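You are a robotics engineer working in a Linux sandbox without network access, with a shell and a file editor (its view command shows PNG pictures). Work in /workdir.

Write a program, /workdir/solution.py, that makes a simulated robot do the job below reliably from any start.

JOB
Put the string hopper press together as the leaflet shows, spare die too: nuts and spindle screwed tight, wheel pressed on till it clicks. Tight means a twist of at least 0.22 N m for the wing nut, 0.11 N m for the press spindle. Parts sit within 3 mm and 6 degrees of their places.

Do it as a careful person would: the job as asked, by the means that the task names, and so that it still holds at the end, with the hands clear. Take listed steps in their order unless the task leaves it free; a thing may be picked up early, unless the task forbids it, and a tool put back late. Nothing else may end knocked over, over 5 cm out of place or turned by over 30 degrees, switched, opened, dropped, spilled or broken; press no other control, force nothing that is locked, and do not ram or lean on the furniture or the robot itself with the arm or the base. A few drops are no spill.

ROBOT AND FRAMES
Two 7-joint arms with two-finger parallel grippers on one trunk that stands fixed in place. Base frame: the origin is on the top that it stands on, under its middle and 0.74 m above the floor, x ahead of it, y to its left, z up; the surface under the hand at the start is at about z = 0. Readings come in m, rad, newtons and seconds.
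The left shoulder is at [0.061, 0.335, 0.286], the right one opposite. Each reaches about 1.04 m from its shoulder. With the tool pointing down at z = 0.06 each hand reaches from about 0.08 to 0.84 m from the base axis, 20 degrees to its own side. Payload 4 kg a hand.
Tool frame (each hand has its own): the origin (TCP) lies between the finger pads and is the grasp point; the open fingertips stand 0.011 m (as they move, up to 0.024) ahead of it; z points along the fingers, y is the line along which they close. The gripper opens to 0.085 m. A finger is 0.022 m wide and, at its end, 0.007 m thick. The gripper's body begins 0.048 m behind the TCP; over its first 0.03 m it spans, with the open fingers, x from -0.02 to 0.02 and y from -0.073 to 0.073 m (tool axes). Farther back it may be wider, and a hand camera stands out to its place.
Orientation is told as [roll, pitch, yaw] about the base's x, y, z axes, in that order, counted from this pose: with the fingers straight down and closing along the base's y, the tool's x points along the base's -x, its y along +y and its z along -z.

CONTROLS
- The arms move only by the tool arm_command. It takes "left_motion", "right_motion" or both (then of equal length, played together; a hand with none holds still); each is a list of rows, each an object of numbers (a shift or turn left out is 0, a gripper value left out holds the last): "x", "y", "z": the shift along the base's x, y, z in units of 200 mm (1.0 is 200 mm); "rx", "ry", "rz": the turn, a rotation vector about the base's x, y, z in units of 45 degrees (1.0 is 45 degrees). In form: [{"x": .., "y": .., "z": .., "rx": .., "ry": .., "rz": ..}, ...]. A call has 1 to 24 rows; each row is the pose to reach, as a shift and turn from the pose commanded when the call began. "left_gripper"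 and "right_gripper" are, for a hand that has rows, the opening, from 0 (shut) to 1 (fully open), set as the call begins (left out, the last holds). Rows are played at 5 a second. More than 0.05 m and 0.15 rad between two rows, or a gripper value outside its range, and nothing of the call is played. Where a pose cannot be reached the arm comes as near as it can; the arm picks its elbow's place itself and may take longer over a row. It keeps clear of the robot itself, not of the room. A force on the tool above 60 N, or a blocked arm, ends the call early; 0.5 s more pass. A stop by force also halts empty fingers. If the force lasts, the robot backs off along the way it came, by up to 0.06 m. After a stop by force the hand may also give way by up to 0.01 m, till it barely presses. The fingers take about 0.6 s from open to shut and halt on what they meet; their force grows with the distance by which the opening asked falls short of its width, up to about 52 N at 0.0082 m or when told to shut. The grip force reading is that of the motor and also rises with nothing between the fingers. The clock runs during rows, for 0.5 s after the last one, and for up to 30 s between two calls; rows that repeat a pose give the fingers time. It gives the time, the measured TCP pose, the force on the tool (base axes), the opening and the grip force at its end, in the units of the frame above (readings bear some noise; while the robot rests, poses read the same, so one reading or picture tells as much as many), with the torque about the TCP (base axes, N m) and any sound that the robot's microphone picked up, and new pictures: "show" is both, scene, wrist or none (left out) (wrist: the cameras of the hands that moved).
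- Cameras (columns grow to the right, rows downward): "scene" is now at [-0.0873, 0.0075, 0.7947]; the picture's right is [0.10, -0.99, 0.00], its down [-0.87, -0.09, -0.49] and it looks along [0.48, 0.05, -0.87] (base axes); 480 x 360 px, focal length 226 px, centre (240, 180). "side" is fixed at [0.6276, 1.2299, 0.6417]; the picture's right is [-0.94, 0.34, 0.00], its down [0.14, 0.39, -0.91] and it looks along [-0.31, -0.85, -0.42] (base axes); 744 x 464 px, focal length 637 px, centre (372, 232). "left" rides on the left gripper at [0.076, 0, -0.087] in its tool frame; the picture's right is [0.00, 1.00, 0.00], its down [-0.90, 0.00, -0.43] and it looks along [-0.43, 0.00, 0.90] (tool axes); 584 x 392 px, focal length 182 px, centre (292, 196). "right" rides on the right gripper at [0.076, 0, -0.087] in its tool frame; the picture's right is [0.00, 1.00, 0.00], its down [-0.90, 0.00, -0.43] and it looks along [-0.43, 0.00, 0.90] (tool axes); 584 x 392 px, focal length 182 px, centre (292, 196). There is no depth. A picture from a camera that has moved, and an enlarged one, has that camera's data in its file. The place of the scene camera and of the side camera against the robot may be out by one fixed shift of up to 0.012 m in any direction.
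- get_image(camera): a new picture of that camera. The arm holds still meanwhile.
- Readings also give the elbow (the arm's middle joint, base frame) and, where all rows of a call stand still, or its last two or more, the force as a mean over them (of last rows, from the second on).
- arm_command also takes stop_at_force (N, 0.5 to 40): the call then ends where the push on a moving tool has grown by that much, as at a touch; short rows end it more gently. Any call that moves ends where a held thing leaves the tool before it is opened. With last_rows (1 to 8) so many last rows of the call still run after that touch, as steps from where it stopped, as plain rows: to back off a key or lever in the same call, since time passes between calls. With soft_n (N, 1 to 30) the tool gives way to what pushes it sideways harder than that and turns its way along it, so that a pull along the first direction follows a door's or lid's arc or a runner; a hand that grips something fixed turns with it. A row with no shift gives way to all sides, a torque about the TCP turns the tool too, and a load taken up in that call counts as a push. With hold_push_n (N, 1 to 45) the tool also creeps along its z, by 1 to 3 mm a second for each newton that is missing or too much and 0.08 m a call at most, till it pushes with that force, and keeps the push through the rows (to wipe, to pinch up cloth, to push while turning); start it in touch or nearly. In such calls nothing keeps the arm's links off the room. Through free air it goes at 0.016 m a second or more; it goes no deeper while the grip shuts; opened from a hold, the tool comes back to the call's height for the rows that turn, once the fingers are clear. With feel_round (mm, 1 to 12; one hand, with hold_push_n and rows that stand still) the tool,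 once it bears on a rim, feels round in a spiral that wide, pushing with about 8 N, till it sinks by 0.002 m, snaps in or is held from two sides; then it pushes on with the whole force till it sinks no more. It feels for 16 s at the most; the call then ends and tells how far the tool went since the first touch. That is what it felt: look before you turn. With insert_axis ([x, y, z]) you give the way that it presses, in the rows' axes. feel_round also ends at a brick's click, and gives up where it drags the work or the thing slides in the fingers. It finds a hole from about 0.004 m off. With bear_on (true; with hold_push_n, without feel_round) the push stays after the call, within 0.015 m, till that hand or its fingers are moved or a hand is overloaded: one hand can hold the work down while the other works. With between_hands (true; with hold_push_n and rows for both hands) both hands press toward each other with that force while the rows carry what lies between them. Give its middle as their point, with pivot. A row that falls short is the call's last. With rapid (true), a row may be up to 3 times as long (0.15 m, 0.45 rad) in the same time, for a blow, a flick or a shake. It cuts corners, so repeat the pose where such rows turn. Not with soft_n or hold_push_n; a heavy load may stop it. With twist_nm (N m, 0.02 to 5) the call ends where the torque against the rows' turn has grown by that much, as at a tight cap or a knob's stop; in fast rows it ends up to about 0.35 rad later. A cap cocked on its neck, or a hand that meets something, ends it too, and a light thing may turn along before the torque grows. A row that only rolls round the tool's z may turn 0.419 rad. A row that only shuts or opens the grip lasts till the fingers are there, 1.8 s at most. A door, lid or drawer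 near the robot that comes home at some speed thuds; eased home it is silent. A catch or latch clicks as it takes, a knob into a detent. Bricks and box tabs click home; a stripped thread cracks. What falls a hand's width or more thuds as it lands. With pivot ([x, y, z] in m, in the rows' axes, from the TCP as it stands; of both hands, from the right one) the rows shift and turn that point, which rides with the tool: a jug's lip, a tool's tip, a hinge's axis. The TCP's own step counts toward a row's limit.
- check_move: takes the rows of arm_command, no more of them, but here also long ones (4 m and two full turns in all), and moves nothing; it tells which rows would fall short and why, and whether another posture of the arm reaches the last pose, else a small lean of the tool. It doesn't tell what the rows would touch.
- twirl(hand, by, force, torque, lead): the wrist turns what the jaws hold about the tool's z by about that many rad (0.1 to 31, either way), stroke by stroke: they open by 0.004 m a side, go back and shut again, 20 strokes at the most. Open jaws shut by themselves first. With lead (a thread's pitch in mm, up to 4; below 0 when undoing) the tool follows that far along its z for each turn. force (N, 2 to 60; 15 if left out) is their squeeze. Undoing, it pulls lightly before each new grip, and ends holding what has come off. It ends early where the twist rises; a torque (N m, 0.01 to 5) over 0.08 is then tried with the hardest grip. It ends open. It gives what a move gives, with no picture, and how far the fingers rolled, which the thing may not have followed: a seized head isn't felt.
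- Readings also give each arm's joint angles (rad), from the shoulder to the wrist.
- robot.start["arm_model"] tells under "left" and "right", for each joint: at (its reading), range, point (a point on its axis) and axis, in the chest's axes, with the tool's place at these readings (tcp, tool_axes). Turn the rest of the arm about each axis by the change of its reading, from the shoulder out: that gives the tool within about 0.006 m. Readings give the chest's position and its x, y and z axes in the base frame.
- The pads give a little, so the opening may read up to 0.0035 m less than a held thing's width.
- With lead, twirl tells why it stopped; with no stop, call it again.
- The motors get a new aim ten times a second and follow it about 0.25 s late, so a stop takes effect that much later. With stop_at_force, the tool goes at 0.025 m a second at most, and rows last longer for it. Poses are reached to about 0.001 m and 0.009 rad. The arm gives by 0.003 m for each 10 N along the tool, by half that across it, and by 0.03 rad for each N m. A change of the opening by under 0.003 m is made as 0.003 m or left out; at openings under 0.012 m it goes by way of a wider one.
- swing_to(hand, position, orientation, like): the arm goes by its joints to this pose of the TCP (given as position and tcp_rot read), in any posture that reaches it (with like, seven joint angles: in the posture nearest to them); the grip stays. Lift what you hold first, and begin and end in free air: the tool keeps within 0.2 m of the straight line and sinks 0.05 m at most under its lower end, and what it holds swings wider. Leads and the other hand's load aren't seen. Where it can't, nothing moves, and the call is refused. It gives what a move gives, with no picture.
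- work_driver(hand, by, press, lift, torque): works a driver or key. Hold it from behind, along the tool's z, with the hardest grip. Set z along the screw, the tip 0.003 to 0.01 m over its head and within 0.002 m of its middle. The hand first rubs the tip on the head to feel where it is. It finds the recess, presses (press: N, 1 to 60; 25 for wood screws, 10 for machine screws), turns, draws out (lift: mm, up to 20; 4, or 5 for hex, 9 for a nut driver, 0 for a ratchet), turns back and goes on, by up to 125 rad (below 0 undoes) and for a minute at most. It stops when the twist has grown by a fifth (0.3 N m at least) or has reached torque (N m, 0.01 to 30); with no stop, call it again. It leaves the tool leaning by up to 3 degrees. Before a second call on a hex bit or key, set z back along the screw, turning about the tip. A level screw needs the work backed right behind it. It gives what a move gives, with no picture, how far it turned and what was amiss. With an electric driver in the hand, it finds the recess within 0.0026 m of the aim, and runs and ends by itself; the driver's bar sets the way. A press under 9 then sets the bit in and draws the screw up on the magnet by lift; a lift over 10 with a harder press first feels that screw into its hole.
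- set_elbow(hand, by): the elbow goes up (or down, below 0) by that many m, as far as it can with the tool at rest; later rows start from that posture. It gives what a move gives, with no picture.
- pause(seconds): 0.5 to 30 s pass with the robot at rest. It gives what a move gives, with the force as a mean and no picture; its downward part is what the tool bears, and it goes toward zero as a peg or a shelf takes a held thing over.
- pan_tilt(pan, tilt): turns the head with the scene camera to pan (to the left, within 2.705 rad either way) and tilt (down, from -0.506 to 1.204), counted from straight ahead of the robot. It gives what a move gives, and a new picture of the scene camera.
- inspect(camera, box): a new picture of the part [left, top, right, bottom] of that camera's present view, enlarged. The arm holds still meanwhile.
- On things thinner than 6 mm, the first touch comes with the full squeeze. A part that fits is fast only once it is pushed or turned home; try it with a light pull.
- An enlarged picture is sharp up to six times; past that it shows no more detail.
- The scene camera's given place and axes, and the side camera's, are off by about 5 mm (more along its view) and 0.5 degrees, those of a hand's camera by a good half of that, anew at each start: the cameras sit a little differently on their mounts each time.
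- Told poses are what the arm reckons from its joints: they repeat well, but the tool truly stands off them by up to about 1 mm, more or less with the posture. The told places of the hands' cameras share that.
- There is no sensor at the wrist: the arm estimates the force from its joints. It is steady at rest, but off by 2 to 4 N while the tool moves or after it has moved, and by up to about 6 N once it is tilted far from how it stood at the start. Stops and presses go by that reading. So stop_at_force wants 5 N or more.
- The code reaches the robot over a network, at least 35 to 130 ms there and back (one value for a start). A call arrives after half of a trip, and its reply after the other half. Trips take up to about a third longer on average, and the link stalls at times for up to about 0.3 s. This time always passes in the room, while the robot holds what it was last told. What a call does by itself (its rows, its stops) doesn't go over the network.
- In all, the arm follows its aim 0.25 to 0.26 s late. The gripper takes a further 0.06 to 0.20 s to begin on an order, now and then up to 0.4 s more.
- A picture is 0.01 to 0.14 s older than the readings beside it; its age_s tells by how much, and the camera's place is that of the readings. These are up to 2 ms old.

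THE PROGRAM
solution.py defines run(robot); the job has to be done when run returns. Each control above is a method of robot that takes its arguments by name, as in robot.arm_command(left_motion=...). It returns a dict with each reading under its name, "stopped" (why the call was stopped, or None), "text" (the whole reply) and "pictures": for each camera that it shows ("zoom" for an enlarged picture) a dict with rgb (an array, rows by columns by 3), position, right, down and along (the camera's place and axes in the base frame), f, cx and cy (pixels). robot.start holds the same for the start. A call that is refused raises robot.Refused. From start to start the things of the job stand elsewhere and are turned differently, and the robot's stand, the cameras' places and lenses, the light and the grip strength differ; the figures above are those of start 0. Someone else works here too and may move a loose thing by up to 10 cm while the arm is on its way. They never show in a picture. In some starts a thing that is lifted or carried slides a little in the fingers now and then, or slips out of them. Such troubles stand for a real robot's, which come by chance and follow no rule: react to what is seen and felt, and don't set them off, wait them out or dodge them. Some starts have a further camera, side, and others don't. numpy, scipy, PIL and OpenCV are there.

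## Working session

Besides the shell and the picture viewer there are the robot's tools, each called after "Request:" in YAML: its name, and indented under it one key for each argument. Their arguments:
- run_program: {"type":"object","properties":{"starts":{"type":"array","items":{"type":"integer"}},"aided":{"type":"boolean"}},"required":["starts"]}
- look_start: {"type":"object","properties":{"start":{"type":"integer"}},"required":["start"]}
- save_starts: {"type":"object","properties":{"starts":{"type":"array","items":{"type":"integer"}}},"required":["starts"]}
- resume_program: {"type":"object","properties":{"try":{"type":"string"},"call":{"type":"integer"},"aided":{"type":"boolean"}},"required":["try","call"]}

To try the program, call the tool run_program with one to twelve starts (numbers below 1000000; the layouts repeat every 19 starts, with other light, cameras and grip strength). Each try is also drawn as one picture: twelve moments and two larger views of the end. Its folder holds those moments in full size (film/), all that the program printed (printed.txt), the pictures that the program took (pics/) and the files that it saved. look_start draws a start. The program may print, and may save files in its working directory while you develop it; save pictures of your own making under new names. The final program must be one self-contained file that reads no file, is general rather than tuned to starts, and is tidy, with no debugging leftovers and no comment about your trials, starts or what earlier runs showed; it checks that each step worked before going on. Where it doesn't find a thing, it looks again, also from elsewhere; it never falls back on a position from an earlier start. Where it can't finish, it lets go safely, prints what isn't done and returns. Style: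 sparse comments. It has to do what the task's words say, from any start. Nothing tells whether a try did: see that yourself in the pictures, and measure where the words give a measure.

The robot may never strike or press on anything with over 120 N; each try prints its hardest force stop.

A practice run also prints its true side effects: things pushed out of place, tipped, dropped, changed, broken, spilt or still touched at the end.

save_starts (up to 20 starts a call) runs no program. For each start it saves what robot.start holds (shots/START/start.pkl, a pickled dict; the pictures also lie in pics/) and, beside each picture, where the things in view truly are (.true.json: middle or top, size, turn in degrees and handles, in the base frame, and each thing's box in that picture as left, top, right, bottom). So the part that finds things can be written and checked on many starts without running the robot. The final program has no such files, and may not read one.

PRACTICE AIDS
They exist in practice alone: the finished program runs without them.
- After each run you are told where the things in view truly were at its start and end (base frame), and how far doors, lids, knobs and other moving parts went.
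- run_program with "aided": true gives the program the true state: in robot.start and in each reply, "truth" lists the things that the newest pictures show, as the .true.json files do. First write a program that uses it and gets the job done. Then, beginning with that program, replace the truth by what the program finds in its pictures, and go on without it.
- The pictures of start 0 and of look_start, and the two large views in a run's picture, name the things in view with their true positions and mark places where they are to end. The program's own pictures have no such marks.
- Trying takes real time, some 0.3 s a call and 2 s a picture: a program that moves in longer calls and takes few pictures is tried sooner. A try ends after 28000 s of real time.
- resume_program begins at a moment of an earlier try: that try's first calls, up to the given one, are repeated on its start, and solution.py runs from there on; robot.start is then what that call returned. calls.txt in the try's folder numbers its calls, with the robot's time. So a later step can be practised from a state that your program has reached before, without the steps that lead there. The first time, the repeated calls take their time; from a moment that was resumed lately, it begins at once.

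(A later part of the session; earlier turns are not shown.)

```bash
cd /workdir; cat dev/src/10_shapes.py dev/src/50_grips.py
```

```text
# ------------------------------------------------------------------ shapes

class Solid:
    """A body made from a polygon, with a distance field of that polygon."""

    def __init__(self, polygon, pose):
        self.polygon = np.array(polygon, float) * MM
        self.pose, self.unpose = pose, inverse(pose)
        self.sides = list(zip(self.polygon, np.roll(self.polygon, -1, 0)))
        ways = unit(np.roll(self.polygon, -1, 0) - self.polygon)
        self.corners = self.polygon[(ways * np.roll(ways, 1, 0)).sum(1) < np.cos(25 * DEG)]

    @cached_property
    def field(self):
        lo, hi = self.polygon.min(0) - 0.02, self.polygon.max(0) + 0.02
        cell = max((hi - lo).max() / 500, 0.2 * MM)
        grid = np.stack(np.meshgrid(*(np.arange(a, b + cell, cell) for a, b in zip(lo, hi)), indexing="ij"), -1)
        gap, inside = np.full(grid.shape[:2], np.inf), np.zeros(grid.shape[:2], bool)
        for a, b in self.sides:
            rel, side = grid - a, b - a
            if isinstance(self, Prism) or a[0] > 0 or b[0] > 0:
                share = np.clip(rel @ side / (side @ side), 0, 1)
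                gap = np.minimum(gap, norm(rel - share[..., None] * side))
            if side[1]:
                crosses = (rel[..., 1] < 0) != (rel[..., 1] < side[1])
                inside ^= crosses & (rel[..., 0] + 1e-9 < rel[..., 1] * side[0] / side[1])
        return lo, cell, np.where(inside, -gap, gap)

    def planar(self, u, v):
        lo, cell, field = self.field
        i, j = (u - lo[0]) / cell, (v - lo[1]) / cell
        ci, cj = np.clip(i, 0, field.shape[0] - 1), np.clip(j, 0, field.shape[1] - 1)
        return field[(ci + 0.5).astype(int), (cj + 0.5).astype(int)] + cell * np.hypot(i - ci, j - cj)

    def blocks(self, points, eye):
        """Whether this body lies between each point and the eye."""
        points, eye = carry(self.unpose, points), carry(self.unpose, eye)
        rays = unit(eye - points)
        slopes = 1 / np.where(np.abs(rays) < 1e-9, 1e-9, rays)
        a, b = (self.box[0] - points) * slopes, (self.box[1] - points) * slopes
        near = np.maximum(np.minimum(a, b).max(1), 0)
        far = np.minimum(np.maximum(a, b).min(1), norm(eye - points))
        hit = far > near
        if hit.any():
            t = near[hit, None] + (far - near)[hit, None] * np.linspace(0.1, 0.98, 28) ** 1.5
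            hit[hit] = self.distance(points[hit, None] + t[..., None] * rays[hit, None]).min(1) < -0.25 * MM
        return hit


class Lathe(Solid):
    """A (radius, height) profile in mm, counterclockwise, revolved about z."""

    def __init__(self, profile, at=(0, 0, 0)):
        super().__init__(profile, frame(np.array(at) * MM))
        r, (z0, z1) = self.polygon[:, 0].max(), (self.polygon[:, 1].min(), self.polygon[:, 1].max())
        self.box = np.array([[-r, -r, z0], [r, r, z1]])

    def distance(self, p):
        return self.planar(np.hypot(p[..., 0], p[..., 1]), p[..., 2])

    def creases(self, step):
        for r, z in self.corners[self.corners[:, 0] > 0]:
            a = np.linspace(0, 2 * np.pi, max(8, int(2 * np.pi * r / step)), endpoint=False)
            yield np.c_[r * np.cos(a), r * np.sin(a), z + 0 * a], np.c_[-np.sin(a), np.cos(a), 0 * a]

    def contours(self, eye, step):
        for (r0, z0), (r1, z1) in self.sides:
            if z1 - z0 > 1.6 * MM:
                cosine = (r0 + (r1 - r0) / (z1 - z0) * (eye[2] - z0)) / max(np.hypot(*eye[:2]), 1e-9)
                for sign in (-1, 1) if abs(cosine) < 1 else ():
                    out = heading(np.arctan2(eye[1], eye[0]) + sign * np.arccos(cosine))
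                    yield line(r0 * out + z0 * Z, r1 * out + z1 * Z, step)


class Prism(Solid):
    """An outline in mm, drawn out from z0 to z1."""

    def __init__(self, outline, z0, z1, pose=np.eye(4)):
        super().__init__(outline, pose)
        self.box = np.c_[[self.polygon.min(0), self.polygon.max(0)], [z0 * MM, z1 * MM]]

    def distance(self, p):
        flat = self.planar(p[..., 0], p[..., 1])
        high = np.maximum(self.box[0, 2] - p[..., 2], p[..., 2] - self.box[1, 2])
        return np.minimum(np.maximum(flat, high), 0) + np.hypot(np.maximum(flat, 0), np.maximum(high, 0))

    def contours(self, eye, step):
        return ()

    def creases(self, step):
        z0, z1 = self.box[:, 2]
        for a, b in self.sides:
            for z in (z0, z1):
                yield line(np.r_[a, z], np.r_[b, z], step)
        for a in self.corners if z1 - z0 > 6 * MM else ():
            yield line(np.r_[a, z0], np.r_[a, z1], step)


def line(a, b, step):
    points = along(a, b, step)
    return points, np.tile(unit(b - a), (len(points), 1))


def block(x0, x1, y0, y1, z0, z1):
    return Prism([(x0, y0), (x1, y0), (x1, y1), (x0, y1)], z0, z1)


def sleeve(bore, outer, z0, z1, chamfer, at=(0, 0, 0)):
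    c = chamfer
    return Lathe([(bore + c, z0), (outer, z0), (outer, z1), (bore + c, z1), (bore, z1 - c), (bore, z0 + c)], at)


def rod(radius, z0, z1, at):
    return Lathe([(0, z0), (radius, z0), (radius, z1), (0, z1)], at)


class Shape:
    """Solids in a part's own frame: z is up and 0 at its foot, as it is fitted.

    order is its symmetry about z, 0 for round things; a reversible one is the same upside down.
    """

    def __init__(self, name, solids, colour=None, order=0, reversible=False):
        self.name, self.solids, self.colour, self.order = name, solids, colour, order
        self.reversible = reversible
        self.cloud = self.edges(np.array([1.0, 0, 0]), 3 * MM)[0]
        self.box = np.array([self.cloud.min(0), self.cloud.max(0)])
        self.middle = self.box.mean(0) * ([1, 1, 1] if order == 1 else Z)
        self.height = self.box[1, 2]
        self.radius = norm(self.cloud - self.middle).max()

    @cache
    def creases(self, step):
        runs = [(carry(s.pose, p), t @ s.pose[:3, :3].T) for s in self.solids for p, t in s.creases(step)]
        return tuple(map(np.concatenate, zip(*runs)))

    def edges(self, eye, step):
        """Points and directions, about step apart, of the creases and of the contours as seen from eye."""
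        runs = [(carry(s.pose, p), t @ s.pose[:3, :3].T) for s in self.solids for p, t in s.contours(carry(s.unpose, eye), step)]
        return tuple(map(np.concatenate, zip(self.creases(1.15 ** round(np.log(step) / np.log(1.15))), *runs)))

    def alike(self, steps=24):
        """The moves that leave the shape looking the same."""
        n = self.order or steps
        moves = np.array([spin(2 * np.pi * i / n) for i in range(n)])
        over = frame(self.height * Z, turn(np.pi * Y))
        return np.r_[moves, over @ moves] if self.reversible else moves

    @cached_property
    def balls(self):
        """A row of balls (x, y, z, radius) that covers the shape."""
        size = np.ptp(self.box, axis=0)
        way = np.eye(3)[size.argmax()] * size.max() / 2
        centres = along(self.middle - way, self.middle + way, np.median(size) / 2)
        gaps = norm(self.cloud[:, None] - centres)
        owner = gaps.argmin(1)
        return np.c_[centres, [gaps[owner == i, i].max(initial=0.01) for i in range(len(centres))]]


UPRIGHT_PLANE = frame(R=turn(90 * DEG * X))
POST_X, POST_Y, PLATE_TOP = 80, 30, 18
SPARE_AT = (-60, -50)
POST = [(0, 18), (5.95, 18), (5.95, 162), (3.9, 165.3), (3.9, 181), (3.05, 182), (0, 182)]
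CUP = [(0, 0), (25.9, 0), (25.9, 12), (29.5, 12), (29.5, 17.7), (23.4, 17.7), (22.5, 16.8), (22.5, 2.8), (0, 2.8)]
WING = [(8.5, 2.6), (11.9, 3.1), (20.8, 14.1), (19.4, 21.1), (16.8, 23), (11.4, 21.8), (6.3, 12)]
LOBES = [(27.6 + 1.2 * np.cos(8 * a)) * heading(a)[:2] for a in np.arange(64) * np.pi / 32]

STAND = Shape("press stand", [
    block(-109.3, 109.3, -89.3, 89.3, 6, PLATE_TOP),
    Lathe([(36.2, 18), (39.7, 18), (39.7, 23.8), (36.2, 23.8)], (0, POST_Y, 0)),
    Lathe([(27, 18), (30.7, 18), (30.7, 23.8), (27, 23.8)], (*SPARE_AT, 0)),
    Lathe(POST, (-POST_X, POST_Y, 0)), Lathe(POST, (POST_X, POST_Y, 0))], "red", 1)
DISH = Shape("catch dish", [
    Lathe([(0, 0), (34.4, 0), (34.4, 7.2), (50, 17.7), (49.7, 18.6), (33.6, 7.8), (33.6, 0.8), (0, 0.8)])], "steel")
STAR_DIE = Shape("star die", [Lathe(CUP)], "copper")
NOODLE_DIE = Shape("noodle die", [Lathe(CUP)], "brass")
SHORT_SPACER = Shape("short spacer", [sleeve(6.5, 11, 0, 40, 1)], "steel", reversible=True)
LONG_SPACER = Shape("long spacer", [sleeve(6.5, 11, 0, 80, 1)], "steel", reversible=True)
BRACKET = Shape("barrel bracket", [
    sleeve(26.4, 35.9, 0, 12, 1.5), block(34, 70, -10.8, 10.8, 0, 12), block(-70, -34, -10.8, 10.8, 0, 12),
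    sleeve(6.5, 12.9, 0, 12, 1.4, (POST_X, 0, 0)), sleeve(6.5, 12.9, 0, 12, 1.4, (-POST_X, 0, 0))], "red", 2, True)
BARREL = Shape("barrel", [
    Lathe([(18.3, 0), (20.8, 0), (21.8, 1), (21.8, 14), (25.35, 14), (25.35, 62), (19.7, 62), (18.4, 60.7)])], "brass")
PISTON = Shape("piston", [
    Lathe([(0, 0), (16.7, 0), (17.7, 1), (17.7, 36), (25.4, 36), (25.4, 50), (0, 50)]), rod(9, 49, 51.5, (0, 0, 0))], "wood")
BRIDGE = Shape("top bridge", [
    sleeve(5, 14.9, 0, 16, 1.2), block(11, 71, -9.8, 9.8, 0, 16), block(-71, -11, -9.8, 9.8, 0, 16),
    sleeve(6.4, 12.9, 0, 16, 1.4, (POST_X, 0, 0)), sleeve(6.4, 12.9, 0, 16, 1.4, (-POST_X, 0, 0))], "red", 2, True)
NUT = Shape("wing nut", [
    Lathe([(4.4, 0), (8.9, 0), (8.9, 12), (4.4, 12)]),
    Prism(WING, -1.8, 1.8, UPRIGHT_PLANE), Prism(WING, -1.8, 1.8, spin(np.pi) @ UPRIGHT_PLANE)], "brass", 2)
SPINDLE = Shape("press spindle", [
    Lathe([(0, 0), (3.3, 0), (4.2, 1), (4.2, 36), (14.9, 36), (14.9, 52), (3.75, 52), (3.75, 63.3), (3.05, 64), (0, 64)])], "steel")
WHEEL = Shape("hand wheel", [Prism(LOBES, 0, 14), Lathe([(0, 14), (23.8, 14), (19.8, 18), (0, 18)])], "black", 8)
SOCKET = Shape("socket", [Lathe([(4.8, 0), (11.9, 0), (11.9, 20.5), (6.1, 20.5), (4.8, 19.2)])])
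SOCKET_AT = (-45, -200, 0)
MAT = Shape("mat", [block(-169.3, 169.3, -439.3, 439.3, -10, 0)], order=1)
FIXTURES = Shape("fixtures", [
    *(rod(6, 0, 12, (x, y, 0)) for x in (-120, -45) for y in (172, 234)),
    *(block(91, 139, y - 5, y + 5, 0, 12) for y in (-342, -238)),
    *(block(6, 44, y - 5, y + 5, 0, 12) for y in (-327, -253))], order=1)
LEAFLET = Shape("leaflet", [Prism([(180, -10), (390, -10), (390, 260), (325, 260)], -225, 225, UPRIGHT_PLANE)], order=1)
WALL = Shape("wall", [block(385, 600, -1200, 1200, -10, 1200), block(310, 390, 560, 1200, 100, 1200)], order=1)
UNEXPLORED = Shape("unexplored", [block(130, 750, -800, 800, 0, 200), block(690, 750, -800, 800, 0, 900)], order=1)
MAT_TOP = 0.01
KIT = {BRACKET: 1, BRIDGE: 1, DISH: 1, STAR_DIE: 1, NOODLE_DIE: 1, BARREL: 1, PISTON: 1, WHEEL: 1, SPINDLE: 1,
       LONG_SPACER: 2, SHORT_SPACER: 2, NUT: 2}


@dataclass(eq=False)
class Thing:
    shape: Shape
    pose: np.ndarray

    @classmethod
    def about(cls, shape, middle, R):
        return cls(shape, frame(middle - R @ shape.middle, R))

    @property
    def middle(self):
        return carry(self.pose, self.shape.middle)

    @property
    def axis(self):
        return self.pose[:3, 2]

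    @property
    def points(self):
        return carry(self.pose, self.shape.cloud)

    @property
    def bounds(self):
        half = np.abs(self.pose[:3, :3]) @ np.ptp(self.shape.box, axis=0) / 2
        return self.middle - half, self.middle + half

    def distance(self, points):
        local = carry(inverse(self.pose), points)
        return np.min([s.distance(carry(s.unpose, local)) for s in self.shape.solids], 0)

    def blocks(self, points, eye):
        hidden = np.zeros(len(points), bool)
        rays = unit(points - eye)
        near = norm(np.cross(self.middle - eye, rays)) < self.shape.radius
        if near.any():
            back = inverse(self.pose)
            local, eye = carry(back, points[near]), carry(back, eye)
            hidden[near] = np.any([s.blocks(local, eye) for s in self.shape.solids], 0)
        return hidden



# ------------------------------------------------------------------- grips

STANDOFF = 0.06
LIFT = 0.06
HOVER = 0.012
OVER_POSTS = 0.215


@dataclass(eq=False)
class Grip:
    """The tool's pose in a part's frame before and after the fingers shut, the part's width there and how much less it may read."""
    pose: np.ndarray
    shut: np.ndarray
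    width: float
    cost: float
    play: float = 0.005


@dataclass(eq=False)
class Place:
    """A seat at offset on its host. The part is free rise above it, and may be let go from slack above it."""
    host: Thing
    offset: np.ndarray
    rise: float = 0.0
    slack: float = 0.0
    attitude: np.ndarray = None
    arc: float = 2 * np.pi

    @property
    def pose(self):
        return self.host.pose @ self.offset

    def seats(self, shape, steps):
        """The poses in which the shape may end here."""
        n = 2 if shape in (BRACKET, BRIDGE) and self.host.shape is STAND else steps
        angles = wrap(2 * np.pi * np.arange(n) / n)
        part = Thing.about(shape, np.zeros(3), np.eye(3) if self.attitude is None else self.attitude)
        spins = np.array([spin(a) for a in angles[np.abs(angles) <= self.arc / 2]])
        seats = self.pose @ spins @ shifted(part.pose, -part.points[:, 2].min() * Z)
        return seats if self.attitude is None else np.r_[seats, seats @ spin(np.pi)]

    @property
    def on_stand(self):
        return self.host.shape not in (MAT, SOCKET)

    @property
    def top(self):
        """The height above the seat from which the way leads straight down."""
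        return max(self.rise + HOVER, OVER_POSTS - self.pose[2, 3] if self.on_stand else LIFT)


def pinches(centre, width, depths, tilts=(0,), azimuth=0, leans=(0, 0), cost=0.0):
    """Grips whose fingertips reach past centre by each depth; a positive tilt has the camera on top."""
    for tilt in tilts:
        axes = [turn(azimuth * DEG * Z) @ turn(lean * DEG * X) @ DOWN @ turn(tilt * DEG * Y) for lean in leans]
        for rank, depth in enumerate(depths):
            poses = [frame(np.array(centre) * MM - (fingertip(width * MM) - depth * MM) * R[:, 2], R) for R in axes]
            yield Grip(*poses, width * MM, cost + 0.25 * rank + abs(tilt) * (0.006 if tilt > 0 else 0.014))


TILTS = range(-70, 91, 10)
DIE_GRIPS = [*pinches((0, 0, 15), 59, (7, 4), range(-45, 46, 15))]
LYING_NUT_GRIPS = [
    *pinches((0, 0, 16), 41.6, (5, 3.5), range(-130, 131, 10), azimuth=90, cost=1.5),
    *(g for centre, width, depths, lean, lean_most, cost in (
        ((16.9, 0, 19.2), 12, (6, 5, 3.5), 33.5, 30, 0.0),  # one wing
        ((0, 0, 10.7), 21.4, (5, 4), 90, 20, 0.2),  # foot of the hub against the wings
        ((0, 0, 6), 12, (-3.2,), 90, 0, 1.0),  # ends of the hub, above the wings
        ((-3.1, 0, 13), 35.4, (5, 3.5, 2), 40, 40, 1.0))  # cornerwise
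      for side in (90, -90) for over in (lean, lean + 180)
      for g in pinches(centre, width, depths, range(side - lean_most, side + lean_most + 1, 10), 90, (over, over), cost))]
GRIPS = {
    DISH: [g for side in (1, -1) for lean, cost in ((56, 0), (52, 0.3), (48, 0.7), (42, 1.4))
           for g in pinches((0, 44 * side, 14.2), 3, (5, 3), (0, -20, 20), leans=(-lean * side, -56 * side), cost=cost)],
    STAR_DIE: DIE_GRIPS,
    NOODLE_DIE: DIE_GRIPS,
    SHORT_SPACER: [*pinches((0, 0, 27), 22, (8, 4), TILTS), *pinches((0, 0, 20), 22, (8, 4), TILTS, cost=0.1)],
    LONG_SPACER: [*pinches((0, 0, 62), 22, (10, 5), TILTS), *pinches((0, 0, 45), 22, (8, 4), TILTS, cost=0.1)],
    BRACKET: [g for a in (45, -45, 38, -38, 52, -52) for g in pinches((0, 0, 6), 72, (8, 6), (0, 15), azimuth=a)],
    BARREL: [*pinches((0, 0, 46), 50.7, (12, 7), TILTS), *pinches((0, 0, 36), 50.7, (10, 6), TILTS, cost=0.1)],
    PISTON: [*pinches((0, 0, 43), 50.8, (9, 5.5), TILTS)],
    BRIDGE: [*pinches((0, 0, 8), 29.8, (9, 6), (0, 15, 30, -15))],
    NUT: [*pinches((0, 0, 6), 17.8, (4.5,)), *LYING_NUT_GRIPS],
    SPINDLE: [*pinches((0, 0, 44), 29.8, (8, 5), TILTS)],
    WHEEL: [g for a in (0, 22.5) for g in (*pinches((0, 0, 7), 56, (5.5, 3), (0, 15, -15), a),
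                                           *pinches((0, 0, 10.5), 56, (4, 2.5), (30, 45, -30, -45), a, cost=0.3))]}

FROM_BELOW, ENDWISE = dict(leans=(180, 180), cost=2), dict(azimuth=90, leans=(90, 90), cost=2)
SIDEWAYS = dict(tilts=(-135, -115, -90, -65, -45, 45, 65, 90, 115, 135), cost=2)
SPARE_DIE_GRIPS = [*pinches((0, 0, 6), 51.8, (4, 2), (0, -15, 15), **FROM_BELOW), *pinches((0, 0, 15), 59, (7,), **SIDEWAYS)]
SPARE_GRIPS = {  # for parts that lie upside down, on edge or close against something
    DISH: [*pinches((0, 0, 3.6), 68.8, (2.5,), **FROM_BELOW)],
    STAR_DIE: SPARE_DIE_GRIPS,
    NOODLE_DIE: SPARE_DIE_GRIPS,
    SHORT_SPACER: [*pinches((0, 0, 20), 40, (6, 2), **ENDWISE), *pinches((0, 0, 35), 22, (6, 3), **SIDEWAYS)],
    LONG_SPACER: [*pinches((0, 0, 40), 80, (6, 2), **ENDWISE), *pinches((0, 0, 73), 22, (6, 3), **SIDEWAYS)],
    BRACKET: [g for x in (50, 60) for g in pinches((x, 0, 8), 21.6, (5, 3), (0, 25, -25), cost=2)],
    BRIDGE: [g for x in (28, 42, 55) for g in pinches((x, 0, 10), 19.6, (6, 3), (0, 25, -25), cost=2)],
    BARREL: [*pinches((0, 0, 26), 50.7, (10, 5), range(-60, 61, 20), **FROM_BELOW), *pinches((21, 0, 31), 62, (10,), **ENDWISE)],
    PISTON: [*pinches((0, 0, 16), 35.4, (8, 4), range(-90, 91, 30), **FROM_BELOW), *pinches((0, 0, 25.7), 51.5, (4,), **ENDWISE)],
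    SPINDLE: [*pinches((0, 0, 20), 8.4, (5, 3), **SIDEWAYS), *pinches((0, 0, 32), 64, (7, 4), **ENDWISE)],
    WHEEL: [g for a in (0, 22.5) for g in (*pinches((0, 0, 7), 56, (5, 2), range(-30, 31, 15), a, **FROM_BELOW),
                                           *pinches((0, 0, 7), 56, (6,), azimuth=a, **SIDEWAYS))]}


def rough_grips(part):
    """Pinches across a part as it lies, low down and from all sides, in which it may well shift."""
    points, azimuths = part.points, np.arange(12) * np.pi / 12
    for azimuth, tilt, lean in product(np.r_[azimuths, azimuths + np.pi], range(-30, 61, 15), (0, -18, 18)):
        R = turn(azimuth * Z) @ turn(lean * DEG * X) @ DOWN @ turn(tilt * DEG * Y)
        across = (points - part.middle) @ R[:, 1]
        width, middle = np.ptp(across), part.middle + (across.max() + across.min()) / 2 * R[:, 1]
        for depth, aside in product((7, 3), (0, -7, 7)) if width < FULL_OPENING - 0.008 else ():
            T = inverse(part.pose) @ frame(middle + aside * MM * R[:, 0] - (fingertip(width) - depth * MM) * R[:, 2], R)
            yield Grip(T, T, width, 0.01 * (abs(tilt) + abs(lean)) + 0.07 * (abs(aside) - depth) + 20 * width, width)


def backed(T, distance):
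    return shifted(T, -distance * T[..., :3, 2])


def clearance(things, poses, opening):
    return gap_to(things, carry_balls(poses, wary_hand(opening)), 0.008)


def crowding(gap):
    return np.where(gap > 0, 60 * (0.008 - gap), np.inf)


def pick_strokes(part, grip, opening, others):
    """The ways to take the part with this grip: tool poses from standoff to lifted, and their costs."""
    T = part.pose @ part.shape.alike() @ grip.pose
    slant = abs(grip.pose[2, 1]) if part.shape is DISH else 0
    T = T[(T[:, 2, 2] < 0.05) & (np.abs(T[:, 2, 1]) < slant + 0.45)]
    cost = 2 * np.abs(np.abs(T[:, 2, 1]) - slant)
    for way, gape in ((lambda T: [T], grip.width), (lambda T: [backed(T, d) for d in (0, 0.015, 0.035, STANDOFF)], opening),
                      (lambda T: [shifted(T, h * Z) for h in (0.02, 0.04, LIFT)], grip.width)):
        if len(T):
            cost = cost + crowding(clearance(others, np.array(way(T)), gape).min(0)) / 2
            T, cost = T[np.isfinite(cost)], cost[np.isfinite(cost)]
    return np.stack([backed(T, STANDOFF), T, shifted(T, LIFT * Z)], 1), cost


def release_opening(width):
    return min(width + 0.009, FULL_OPENING)


def place_strokes(shape, pose, width, place, others, held=False):
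    """The ways to set a part down with the tool at pose in its frame: top, end and retreat, and their costs.

    Some room is kept in reserve until the part is held, as it never lies in the fingers quite as planned.
    """
    seats = place.seats(shape, 72 if held else 24) @ pose
    seats = seats[(seats[:, 2, 2] < 0.05 + 0.1 * held) & ((np.abs(seats[:, 2, 1]) < 0.45 + 0.1 * held) | place.on_stand | (shape is DISH))]
    strokes, costs, top = [], [], place.top
    for share, reserve in ((0, 0), (0.3, 0), (0.6, 0), (1, 0), (1, MM))[:5 if held else 3 if place.slack else 1]:
        early = share * place.slack
        T, cost = shifted(seats, early * Z), np.full(len(seats), share + 2 * bool(reserve), float)
        for way, gape in ((lambda T: [backed(T, d) for d in (0, 0.015, 0.035, STANDOFF)], release_opening(width)),
                          (lambda T: [shifted(T, h * Z) for h in np.arange(0, top - early + 0.012, 0.012)], width)):
            fine = np.isfinite(cost)
            if fine.any():
                cost[fine] += crowding(clearance(others, np.array(way(T[fine])), gape).min(0) + reserve) / 2
        fine = np.isfinite(cost)
        strokes.append(np.stack([shifted(seats, top * Z), T, backed(T, STANDOFF)], 1)[fine])
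        costs.append(cost[fine])
        seats = seats[~fine]
    return np.concatenate(strokes), np.concatenate(costs)


def best_stroke(arm, strokes, costs, start):
    """The cheapest stroke that the arm can follow: its cost, poses and first posture, or None."""
    if len(strokes):
        total = costs + arm.rate(strokes, start)[0]
        for i in np.argsort(total)[:6]:
            posture = arm.posture(strokes[i], start) if np.isfinite(total[i]) else None
            if posture is not None:
                return total[i], strokes[i], posture
    return None
```

View /workdir/pics/a.png

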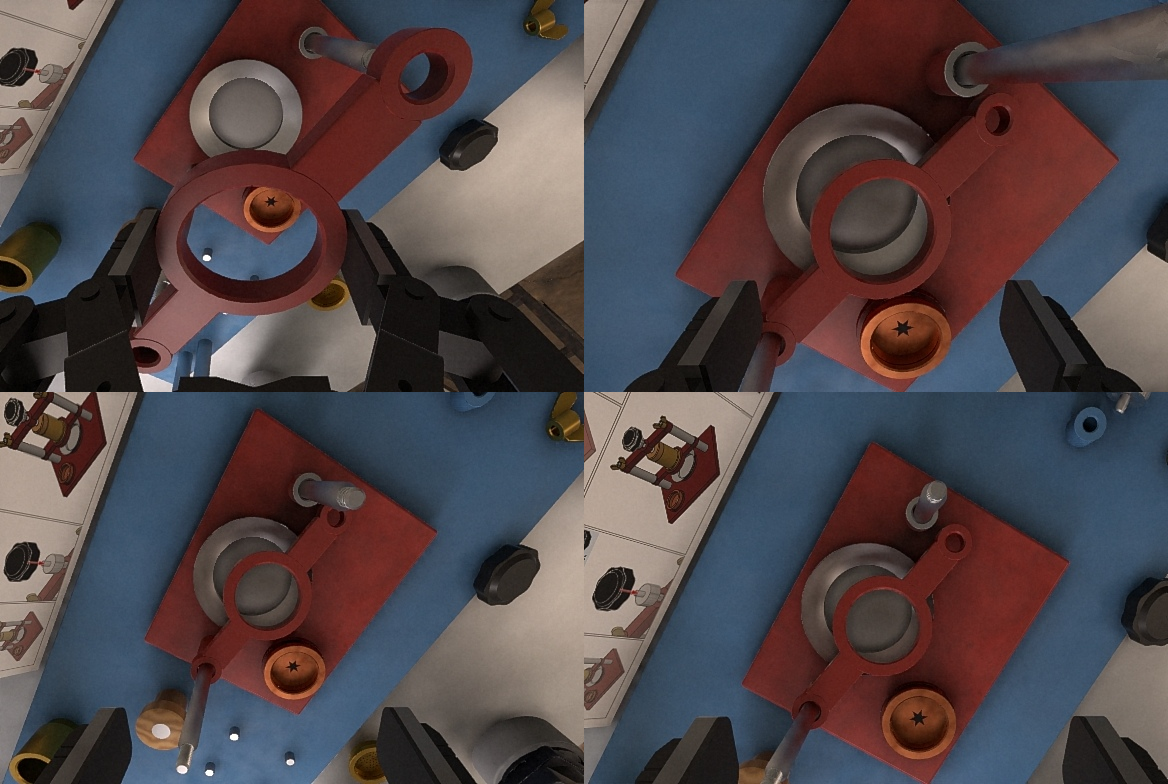

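```bash
cd /workdir; cat dev/src/30_motion.py
```

```text
# ------------------------------------------------------------------ motion

COARSE_HAND = np.concatenate([chain((0, 0, -0.01), (0, 0, -0.01), 0.055), chain((0, -0.03, -0.07), (0, 0.03, -0.07), 0.05),
                              chain((0.05, 0, -0.13), (0.05, 0, -0.13), 0.06), chain((0, 0, -0.13), (0, 0, -0.31), 0.05)])


def gap_to(things, balls, reach=0.04):
    """The least gap, up to reach, between each set of balls and the things, the table or the robot's body."""
    x, y, z, radius = np.ascontiguousarray(np.moveaxis(balls, -1, 0))
    gaps, pad = z - radius, radius + reach
    near = x - pad < BODY[:, 0].max() + BODY[:, 3].max()
    if near.any():
        gaps[near] = np.minimum(gaps[near], (cdist(balls[near][:, :3], BODY[:, :3]) - BODY[:, 3]).min(1) - radius[near])
    for thing in things:
        lo, hi = thing.bounds
        near = (z - pad < hi[2]) & (y + pad > lo[1]) & (y - pad < hi[1]) & (x + pad > lo[0]) & (x - pad < hi[0])
        if near.any():
            gaps[near] = np.minimum(gaps[near], thing.distance(balls[near][:, :3]) - radius[near])
    return np.minimum(gaps.min(-1), reach)


def rows_for(shift, rot, n):
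    steps = np.linspace(0, 1, n + 1)[1:, None] * np.r_[shift / 0.2, rot / (45 * DEG)]
    return [dict(zip(("x", "y", "z", "rx", "ry", "rz"), map(float, s))) for s in steps]


def lazy_path(lengths, clear):
    """A short path from node 0 to node 1, or None. Links are tested as needed; one that fails casts doubt on its neighbours."""
    doubt, verdicts = np.ones(len(lengths)), np.zeros(lengths.shape)
    for _ in range(120):
        costs = (lengths * np.where(verdicts > 0, 1, doubt[:, None] * doubt) + 0.3) * (verdicts >= 0)
        total, before = dijkstra(costs, indices=1, return_predecessors=True)
        if not np.isfinite(total[0]):
            break
        path = [0]
        while path[-1] != 1:
            path.append(before[path[-1]])
        for a, b in zip(path, path[1:]):
            verdicts[a, b] = verdicts[b, a] = 1 if verdicts[a, b] or clear(a, b) else -1
            if verdicts[a, b] < 0:
                doubt[[a, b]] += 0.1
                break
        else:
            return path
    return None


class Arm:
    """One arm: its readings, its moves and the search for clear postures and routes."""

    def __init__(self, cell, name):
        self.cell, self.name = cell, name
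        self.links = Linkage(cell.robot.start, name)
        self.side = np.sign(self.links.shoulder[1])
        self.lens = cell.robot.start["pictures"][name]
        self.camera_error = np.eye(4)
        self.held = self.grip = self.rested = None
        self.rng = np.random.default_rng(0)

    @property
    def other(self):
        return next(a for a in self.cell.arms if a is not self)

    def reading(self, key):
        return self.cell.readings[f"{self.name}_{key}"]

    @property
    def tool(self):
        return frame(self.reading("position"), Rotation.from_euler("xyz", self.reading("tcp_rot")).as_matrix() @ DOWN)

    @property
    def joints(self):
        return np.array(self.reading("joint angles"))

    @property
    def opening(self):
        return self.reading("opening")

    @property
    def force(self):
        return np.array(self.reading("force"))

    @property
    def twist(self):
        """The torque against a roll of the tool."""
        return -self.tool[:3, 2] @ self.reading("ft_torque")

    @property
    def wrist(self):
        """The last joint's angle, counted the way the tool rolls."""
        return self.joints[6] * self.links.signs[6]

    @property
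    def balls(self):
        """The hand and what it holds, in the tool frame."""
        hand = hand_balls(self.opening)
        return np.r_[hand, carry_balls(self.grip, self.held.shape.balls)] if self.held else hand

    def body(self, q):
        T, limbs = self.links.balls(q)
        return T, np.concatenate([limbs, carry_balls(T, COARSE_HAND)], 1)

    def robot_in_sight(self):
        """Balls of the robot that may hide things from this arm's camera."""
        fingers = carry_balls(self.tool, before_camera(hand_balls(self.opening)))
        return np.concatenate([fingers, BODY, self.other.body(self.other.joints[None])[1][0]])

    @cached_property
    def aside(self):
        """Postures that keep the arm out at its side, with the upper arm leaning away from the work."""
        poses = np.array([frame((0.27, 0.68 * self.side, 0.35), turn(a * Z) @ DOWN) for a in np.arange(12) * np.pi / 6])
        q = self.links.postures(poses).reshape(-1, 7)
        q = q[self.links.slack(q) > 0.25]
        lean = self.links.forward(q)[1][:, 3] @ (-0.3, self.side, 0)
        return q[lean > np.percentile(lean, 80)]

    def arm_gap(self, q, things, other_joints):
        """Clearance of the limbs from the things and the own hand, and of the whole arm from the other one."""
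        balls, other = self.body(q)[1], self.other.body(other_joints[None])[1][0]
        return np.min([gap_to(things, balls[:, 3:16], 0.05) - 0.01, ball_gap(balls[:, 16:20], balls[:, :8]), ball_gap(balls, other)], 0)

    def travel_gap(self, q):
        things = self.cell.obstacles()
        return np.minimum(gap_to(things, carry_balls(self.links.forward(q)[0], self.balls)), self.arm_gap(q, things, self.other.joints))

    def rate(self, strokes, start=None):
        """The cost of the best rough posture for each stroke of tool poses, and all postures' costs and angles."""
        count, length = strokes.shape[:2]
        q = self.links.postures(strokes.reshape(-1, 4, 4)).reshape(count, length, -1, 7)
        slack = self.links.slack(q).min(1)
        fine = (slack > JOINT_MARGIN) & (np.abs(np.diff(q, axis=1)).max((1, 3), initial=0) < 0.9)
        cost = (3 * np.maximum(0.35 - slack, 0) + 3 * np.maximum(0.4 - np.abs(q[..., 5]).min(1), 0)
                + 1.5 * np.maximum(np.abs(q[..., 1]).max(1) - 0.9, 0))
        if start is not None:
            change = np.abs(q[:, 0] - start)
            cost += 0.4 * change.max(-1) + 0.05 * change.sum(-1)
        cost = np.where(fine, cost, np.inf)
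        return cost.min(1), cost, q[:, 0]

    def posture(self, stroke, start=None):
        """Joint angles at the stroke's first pose from which all of it is clear, or None."""
        _, cost, q = self.rate(stroke[None], self.joints if start is None else start)
        order = np.argsort(cost[0])[:24]
        order = order[np.isfinite(cost[0, order])]
        if not len(order):
            return None
        things, fine, q = self.cell.obstacles(), np.ones(len(order), bool), q[0, order]
        for i, T in enumerate(stroke):
            q, miss = self.links.follow(q, T)
            fine &= (miss < 1e-3) & (self.links.slack(q) > 0.04) & (self.arm_gap(q, things, self.other.aside[0]) > 0.012)
            first = q if i == 0 else first
        return first[fine.argmax()] if fine.any() else None

    def waypoints(self, ends, stray, count=150):
        """Random postures round and between the two ends."""
        T = self.links.forward(ends)[0]
        share = self.rng.uniform(-0.3, 1.3, (count, 1))
        between, share = (share > 0) & (share < 1), np.clip(share, 0, 1)
        q = ends[0] * (1 - share) + ends[1] * share + between * self.rng.normal(0, stray, (count, 7))
        via = self.links.forward(q)[0]
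        offsets = stray * self.rng.uniform((-0.4, -0.4, 0), (0.4, 0.4, 0.7), (count, 3))
        via[:, :3, 3] = T[0, :3, 3] * (1 - share) + T[1, :3, 3] * share + offsets
        return self.links.follow(q, via, 4)[0]

    def route(self, goal):
        """Postures that lead to goal by straight lines in joint space."""
        ends = np.array([self.joints, goal])
        margins = self.travel_gap(ends) - 0.004

        def clear(a, b, room):
            q = np.linspace(a, b, int(np.abs(b - a).max() / 0.04) + 2)
            need = (margins + 0.04 * np.abs(q[:, None] - ends).max(-1)).min(1)
            return (self.travel_gap(q) > np.minimum(need, room)).all()

        if clear(*ends, 0.025):
            return [goal]
        T = self.links.forward(ends)[0]
        nodes = np.concatenate([self.links.follow(ends, shifted(T, lift * Z))[0] for lift in (0.03, 0.07, 0.14, 0.24)])
        for stray, room in ((0.15, 0.025), (0.3, 0.025), (0.5, 0.02), (0.9, 0.015), (0.3, 0.01)):
            nodes = np.r_[nodes, self.waypoints(ends, stray)]
            stops = np.r_[ends, nodes[(self.links.slack(nodes) > 0.05) & (self.travel_gap(nodes) > room)]]
            height = self.links.forward(stops)[0][:, 2, 3] * (4 if self.held else 0)
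            lengths = np.abs(stops[:, None] - stops).max(-1) + np.abs(height[:, None] - height)
            if path := lazy_path(lengths, lambda a, b: clear(stops[a], stops[b], room)):
                return list(stops[path[1:]])
        raise Setback(f"no clear way for the {self.name} arm")

    def swing(self, goal, pose=None):
        """Go to the posture goal through free air; pose is the exact tool pose there."""
        todo = self.route(goal)
        while todo:
            start, q = self.joints, todo[0]
            T = self.links.forward(np.linspace(start, q, 12))[0]
            path, step = T[:, :3, 3], np.abs(q - start).max()
            stray = norm(path - np.linspace(path[0], path[-1], 12)).max()
            end = T[-1] if len(todo) > 1 or pose is None else pose
            if step < 0.3 or (stray < 0.12 and path[:, 2].min() > min(path[0, 2], path[-1, 2]) - 0.03):
                try:
                    self.check(self.call(
                        "swing_to", hand=self.name, position=end[:3, 3].tolist(), like=q.tolist(),
                        orientation=Rotation.from_matrix(end[:3, :3] @ DOWN).as_euler("xyz").tolist()))
                    todo.pop(0)
                    continue
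                except Refusal:
                    if step < 0.3:
                        raise
            todo.insert(0, (start + q) / 2)

    def call(self, control, **arguments):
        reply = self.cell.call(control, **arguments)
        if holder := self.cell.holder:
            part = holder.held
            part.pose = holder.tool @ holder.grip
            if "left the tool" in (reply["stopped"] or "") or holder.opening < 1 * MM:
                holder.held = None
                raise Astray(part, "slipped out of the fingers")
        return reply

    def check(self, reply):
        if reply["stopped"]:
            raise Setback(reply["stopped"])

    def command(self, rows, opening=None, **options):
        if opening is not None:
            options[f"{self.name}_gripper"] = float(np.clip(opening / FULL_OPENING, 0, 1))
        return self.call("arm_command", **{f"{self.name}_motion": rows}, **options)

    def step(self, shift, rot=np.zeros(3), speed=0.12, **options):
        """A straight move by shift and rot; the last reply."""
        n = int(np.ceil(max(norm(shift) / (0.2 * speed), norm(rot) / 0.12, 1)))
        calls = -(-n // 24)
        for _ in range(calls):
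            reply = self.command(rows_for(shift / calls, rot / calls, -(-n // calls)), **options)
            if reply["stopped"]:
                break
        return reply

    def move(self, goal, **options):
        T = self.tool
        return self.step(goal[:3, 3] - T[:3, 3], rotvec(goal[:3, :3] @ T[:3, :3].T), **options)

    def roll(self, angle, per_row=0.4, **options):
        """Turn the tool about its own axis, clockwise if it points down."""
        return self.command(rows_for(np.zeros(3), angle * self.tool[:3, 2], min(24, 1 + int(abs(angle) / per_row))), **options)

    def short_of(self, goal):
        return norm(goal[:3, 3] - self.tool[:3, 3])

    def approach(self, goal):
        """A gentle straight move that has to arrive."""
        if self.move(goal, stop_at_force=9)["stopped"] or self.short_of(goal) > 3.5 * MM:
            raise Blocked(self)

    def settle(self, goal):
        """Creep up to a pose close by, without pushing on against anything."""
        force = self.force
        for slack in (1, 1.5, 2):
            if self.short_of(goal) < 0.6 * slack * MM and norm(rotvec(goal[:3, :3] @ self.tool[:3, :3].T)) < 0.35 * slack * DEG:
                break
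            self.check(self.move(goal))
            if self.short_of(goal) > (1.7 if norm(self.force - force) > 5 else 3.5) * MM:
                raise Blocked(self)

    def jaws(self, opening):
        self.command([{}], opening)

    def pixels(self, T, points):
        """Where the points fall in the picture with the tool at T, their depths, and which of them are in it."""
        local = carry(inverse(T @ frame(CAMERA_AT, CAMERA_AXES)), points)
        centre = np.array([self.lens["cx"], self.lens["cy"]])
        uv = centre + self.lens["f"] * local[:, :2] / np.maximum(local[:, 2:], 1e-3)
        return uv, local[:, 2], (local[:, 2] > 0.03) & (np.abs(uv - centre) < centre).all(1)

    def share_seen(self, T, points):
        hidden = behind(carry_balls(T, before_camera(self.balls)), points, carry(T, CAMERA_AT))
        return (self.pixels(T, points)[2] & ~hidden).mean()

    def look(self, points, margin=0.008):
        """An enlarged picture of the points, or None where they are out of sight."""
        uv, depth, inside = self.pixels(self.tool, points)
        if not inside.any():
            return None
        size = np.array([self.lens["cx"], self.lens["cy"]]) * 2
        pad = self.lens["f"] * margin / np.median(depth[inside]) + 2
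        lo, hi = uv[inside].min(0) - pad, uv[inside].max(0) + pad
        half = np.clip(((hi - lo) / size).max(), 0.168, 1) * size / 2
        middle = np.clip((lo + hi) / 2, half, size - half)
        box = np.round(np.r_[middle - half, middle + half]).astype(int).tolist()
        return View(self.cell.call("inspect", camera=self.name, box=box)["pictures"]["zoom"], self)
```

```bash
cd /workdir; cat dev/show.py; ls runs/039_start59/f | awk -F_ '$1>=128 && $1<=150' | tr '\n' ' '; cat dev/src/40_vision.py
```

```text
# usage: show.py run cols item...   item = fit name (e.g. 45_die[:k]) or view number
exec(open('/workdir/dev/off.py').read())
SHAPES={s.name:s for s in list(globals().values()) if isinstance(s,Shape)}
def loadview(run,n):
    z=pickle.load(open(f'{run}/v/{n}.pkl','rb')); z['rgb']=cv2.imdecode(z['rgb'],1)[...,::-1]; a=fake(); a[z['hand']].camera_error=z['error']; return mkview(z,a)
TH=lambda p:Thing(SHAPES[p[0]],p[1])
if __name__=='__main__':
    run,cols=sys.argv[1],int(sys.argv[2]); ims=[]
    for it in sys.argv[3:]:
        if it.isdigit(): ims.append(loadview(run,it).rgb); continue
        it,_,k=it.partition(':'); d=pickle.load(open(f'{run}/f/{it}.pkl','rb'))
        for n in (d['views'] if not k else [d['views'][int(k)]]):
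            v=loadview(run,n); o=list(map(TH,d['others']))
            v2=draw(v,[TH(d['after'])],o); ims.append(v2)
    sheet(ims,cols,'/workdir/pics/a.png')
128_bracket.pkl 130_bracket.pkl 134_bracket.pkl 138_stand.pkl 141_bracket.pkl 150_bracket.pkl 
# ------------------------------------------------------------------ vision

HUES = {"red": (-15, 10, 0.45), "copper": (8, 30, 0.42), "wood": (20, 44, 0.3), "brass": (31, 75, 0.38), "blue": (190, 230, 0.3)}


class View:
    """A picture from a hand's camera."""

    def __init__(self, picture, arm):
        self.arm, self.rgb = arm, np.ascontiguousarray(picture["rgb"])
        self.f, self.centre = picture["f"], np.array([picture["cx"], picture["cy"]]) - 0.5
        axes = np.array([picture["right"], picture["down"], picture["along"]]).T
        self.told = frame(picture["position"], turn(rotvec(axes)))
        self.robot = arm.robot_in_sight()

    @property
    def pose(self):
        return self.told @ self.arm.camera_error

    @cached_property
    def image(self):
        return cv2.GaussianBlur(self.rgb.astype(np.float32), (0, 0), 0.7)

    def project(self, points):
        local = carry(inverse(self.pose), points)
        return self.centre + self.f * local[..., :2] / np.maximum(local[..., 2:], 1e-3), local

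    def contains(self, uv, border=3):
        return ((uv > border) & (uv < np.array(self.rgb.shape[1::-1]) - 1 - border)).all(-1)

    def sees(self, points, things=()):
        eye = self.pose[:3, 3]
        seen = self.contains(self.project(points)[0]) & ~behind(self.robot, points, eye)
        for thing in things:
            if seen.any():
                seen[seen] = ~thing.blocks(points[seen], eye)
        return seen

    def outline(self, thing, others=(), spacing=4.0):
        """The thing's visible edges: points, their pixels, the pixels' normals and the normal shift per metre."""
        eye = self.pose[:3, 3]
        step = max(spacing * norm(thing.middle - eye) / self.f, 0.8 * MM)
        points, tangents = thing.shape.edges(carry(inverse(thing.pose), eye), step)
        points, tangents = carry(thing.pose, points), tangents @ thing.pose[:3, :3].T
        seen = self.sees(points, [thing, *others]) & (norm(np.cross(unit(points - eye), tangents)) > 0.25)
        points, tangents = points[seen], tangents[seen]
        uv, local = self.project(points)
        ways = unit(self.project(points + 1e-4 * tangents)[0] - uv)
        normals = np.c_[-ways[:, 1], ways[:, 0]]
        slopes = np.c_[normals, -(normals * local[:, :2]).sum(1) / local[:, 2]] * self.f / local[:, 2:]
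        return points, uv, normals, slopes @ self.pose[:3, :3].T

    def crossings(self, uv, normals, half):
        """Strength (0 to 1) and offset of the edges that cross each normal within half pixels."""
        across, aside = np.arange(-half - 2, half + 3), np.arange(-2, 3)
        at = (uv[:, None, None] + across[:, None, None] * normals[:, None, None]
              + aside[:, None] * (normals[:, ::-1] * [1, -1])[:, None, None]).astype(np.float32)
        colours = cv2.remap(self.image, at.reshape(len(uv), -1, 2), None, cv2.INTER_LINEAR, borderMode=cv2.BORDER_REPLICATE)
        colours = colours.reshape(len(uv), len(across), len(aside), 3)
        steps = colours[:, 2:] - colours[:, :-2]
        slope = norm(steps.mean(2))
        ragged = norm(steps.std(2))[:, 1:-1]
        before, peak, after = slope[:, :-2], slope[:, 1:-1], slope[:, 2:]
        floor = self.grain + 0.03 * colours[:, 2:-2].mean((2, 3)) + 1.5 * ragged
        strength = np.where((peak > before) & (peak >= after), peak ** 2 / (peak ** 2 + floor ** 2), 0)
        return strength, across[2:-2] + 0.5 * (after - before) / np.maximum(2 * peak - before - after, 1e-6) * (strength > 0)

    @cached_property
    def grain(self):
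        return 2.0 + 2.5 * np.median(norm(self.image[::4, 2::4] - self.image[::4, :-2:4]))

    def onto(self, uv, height):
        """Where the pixels' rays meet the level plane at that height."""
        rays = np.c_[(uv - self.centre) / self.f, np.ones(len(uv))] @ self.pose[:3, :3].T
        return self.pose[:3, 3] + rays * (height - self.pose[2, 3]) / np.minimum(rays[:, 2:], -1e-3)

    def brush(self, width):
        """A square of pixels that is about so wide on the table."""
        distance = norm(self.onto(np.array([self.rgb.shape[1::-1]]) / 2, 0.02)[0] - self.pose[:3, 3])
        return np.ones((2 * int(np.clip(width * self.f / distance / 2, 1, 15)) + 1,) * 2, np.uint8)

    @cached_property
    def gradient(self):
        """Edge strength (0 to 1) and the direction across the edge at each pixel."""
        gx, gy = (cv2.Sobel(self.image, cv2.CV_32F, i, 1 - i) / 4 for i in (1, 0))
        a, b = (cv2.GaussianBlur(g.sum(2), (0, 0), 1) for g in (gx * gx - gy * gy, 2 * gx * gy))
        power = np.hypot(a, b)
        return power / (power + (self.grain + 0.04 * self.image.mean(2)) ** 2), np.arctan2(b, a) / 2

    @cached_property
    def edge_maps(self):
        """Edge strength in each of twelve directions, widened a little."""
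        strength, angle = self.gradient
        maps = [cv2.dilate(strength * np.cos(angle - k * np.pi / 12) ** 16, self.brush(3 * MM)) for k in range(12)]
        return np.pad(np.array(maps, np.float32)[:, 1:-1, 1:-1], ((0, 0), (1, 1), (1, 1)))

    @cached_property
    def colours(self):
        hue, saturation, _ = cv2.split(cv2.cvtColor(self.image / 255, cv2.COLOR_RGB2HSV))
        return {name: ((hue - lo) % 360 < hi - lo) & (saturation > least) for name, (lo, hi, least) in HUES.items()}

    def silhouette(self, points):
        mask = np.zeros(self.rgb.shape[:2], np.uint8)
        uv, local = self.project(points)
        if (local[:, 2] > 0.01).any():
            cv2.fillConvexPoly(mask, cv2.convexHull(np.round(uv[local[:, 2] > 0.01]).astype(np.int32)), 1)
        return mask

    def unexplained(self, things):
        """Pixels of edges that belong neither to the things nor to the robot."""
        known = np.zeros(self.rgb.shape[:2], np.uint8)
        for thing in things:
            if thing.shape in (MAT, FIXTURES, STAND):
                u, v = np.round(self.outline(thing, spacing=3)[1]).astype(int).T
                known[v, u] = 1
            else:
                known |= self.silhouette(thing.points)
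        strange = (self.gradient[0] > 0.55) & (cv2.dilate(known, self.brush(10 * MM)) == 0)
        strange[strange] = self.sees(self.onto(np.argwhere(strange)[:, ::-1], -0.04))
        return strange


@dataclass
class Fit:
    thing: Thing
    score: float = 0.0
    count: int = 0
    information: np.ndarray = None


def spread(shift, tilt, axes=np.eye(3), lever=np.zeros(3)):
    """How far a pose may be off, in mm and degrees along the given axes; lever leads from the pivot to its middle."""
    freedom = np.kron(np.eye(2), axes) * np.r_[np.broadcast_to(shift, 3) * MM, np.broadcast_to(tilt, 3) * DEG]
    freedom[:3, 3:] = np.cross(freedom[3:, 3:].T, lever).T
    return freedom


def fit(thing, views, freedom, others=(), reach=5 * MM, rounds=3):
    """Move the thing, within freedom, so that its edges fall on those in the views."""
    rng = np.random.default_rng(0)
    about, u, result = thing.middle, np.zeros(6), Fit(thing)
    for stage in range(rounds):
        now = Thing(thing.shape, twisted(thing.pose, freedom @ u, about))
        outlines = [(v, *o) for v in views if v for o in [v.outline(now, others)] if len(o[0]) > 3]
        if not outlines:
            return Fit(now)
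        slopes = np.concatenate([o[4] for o in outlines])
        scale = norm(slopes)
        half = int(np.clip(np.median(scale) * reach, 4, 70))
        strength, offset = map(np.concatenate, zip(*(v.crossings(uv, n, half) for v, _, uv, n, _ in outlines)))
        rates = np.c_[slopes, np.cross(np.concatenate([o[1] for o in outlines]) - now.middle, slopes)]
        J, fine = rates @ freedom, np.maximum(0.7, 0.15 * MM * scale)[:, None]
        width, starts = max(half / 7, 0.8), np.zeros((1, 6))
        if stage == 0:
            blurred = np.minimum(ndimage.gaussian_filter1d(strength, width, axis=1) * width * 2.5, 1)
            blurred = np.pad(blurred, ((0, 0), (1, 1)), constant_values=blurred.mean())
            tries = np.r_[starts, rng.uniform(-2, 2, (1200, 6)) * rng.uniform(0.3, 1, (1200, 1))]
            some = np.arange(0, len(J), 1 + len(J) // 300)
            cells = np.clip(np.round(tries @ J[some].T).astype(int) + half + 1, 0, 2 * half + 2)
            starts = np.r_[starts, tries[np.argsort(-blurred[some, cells].mean(1))[:7]]]
        keep = np.argsort(-strength, axis=1)[:, :8]
        strength, offset = np.take_along_axis(strength, keep, 1), np.take_along_axis(offset, keep, 1)
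        best = -np.inf
        for du in starts:
            for sigma in np.geomspace(1.2 * width, 0.5, 10):
                sigma = np.maximum(sigma, fine)
                weights = strength * np.exp(-0.5 * ((offset - (J @ du)[:, None]) / sigma) ** 2)
                total = weights.sum(1) + 1e-12
                trust = total / (total + 0.25) / (2 * sigma[:, 0]) ** 2
                du = np.linalg.solve(J.T @ (trust[:, None] * J) + np.eye(6),
                                     J.T @ (trust * (weights * offset).sum(1) / total) - u)
            score = (strength * np.exp(-0.5 * ((offset - (J @ du)[:, None]) / (1.3 * fine)) ** 2)).max(1).mean()
            merit = score - 0.002 * ((u + du) ** 2).sum()
            if merit > best:
                best, chosen = merit, (du, score, rates.T @ (trust[:, None] * rates))
        u, reach = u + chosen[0], min(reach, 1.2 * MM)
        result = Fit(Thing(thing.shape, twisted(thing.pose, freedom @ u, about)), chosen[1], len(J), chosen[2])
    return result


def calibrate(arm, stand, views):
    """Set where the arm's camera truly sits, from views of the stand with the hand turned; the stand's pose."""
    for reach, freedom in ((9 * MM, spread(4, 0.7)), (3 * MM, spread(1, 0.3))):
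        fits = [fit(stand, [v], freedom, reach=reach) for v in views]
        seen = [(v.told, inverse(v.pose) @ f.thing.pose, f) for v, f in zip(views, fits) if f.score > 0.25]
        if len(seen) < 2:
            raise Setback("the stand was not seen well enough to calibrate a camera")
        slop = spread(0.25, 0.04) ** 2
        weights = [np.linalg.inv(np.linalg.cholesky(np.linalg.inv(f.information + np.eye(6)) + slop)) for *_, f in seen]

        def unpack(x):
            return frame(x[:3], turn(x[3:6])), twisted(stand.pose, np.r_[x[6:8], 0, 0, 0, x[8]], stand.middle)

        def misses(x):
            error, pose = unpack(x)
            rows = [x[:3] / (5 * MM), x[3:6] / (0.5 * DEG)]
            for (told, relative, _), weight in zip(seen, weights):
                T = told @ error @ relative
                rows.append(weight @ np.r_[carry(T, STAND.middle) - carry(pose, STAND.middle), rotvec(T[:3, :3] @ pose[:3, :3].T)])
            return np.concatenate(rows)

        solution = least_squares(misses, np.zeros(9), x_scale=1e-3, loss="soft_l1", f_scale=2)
        arm.camera_error, pose = unpack(solution.x)
        stand = Thing(STAND, pose)
    return stand
```

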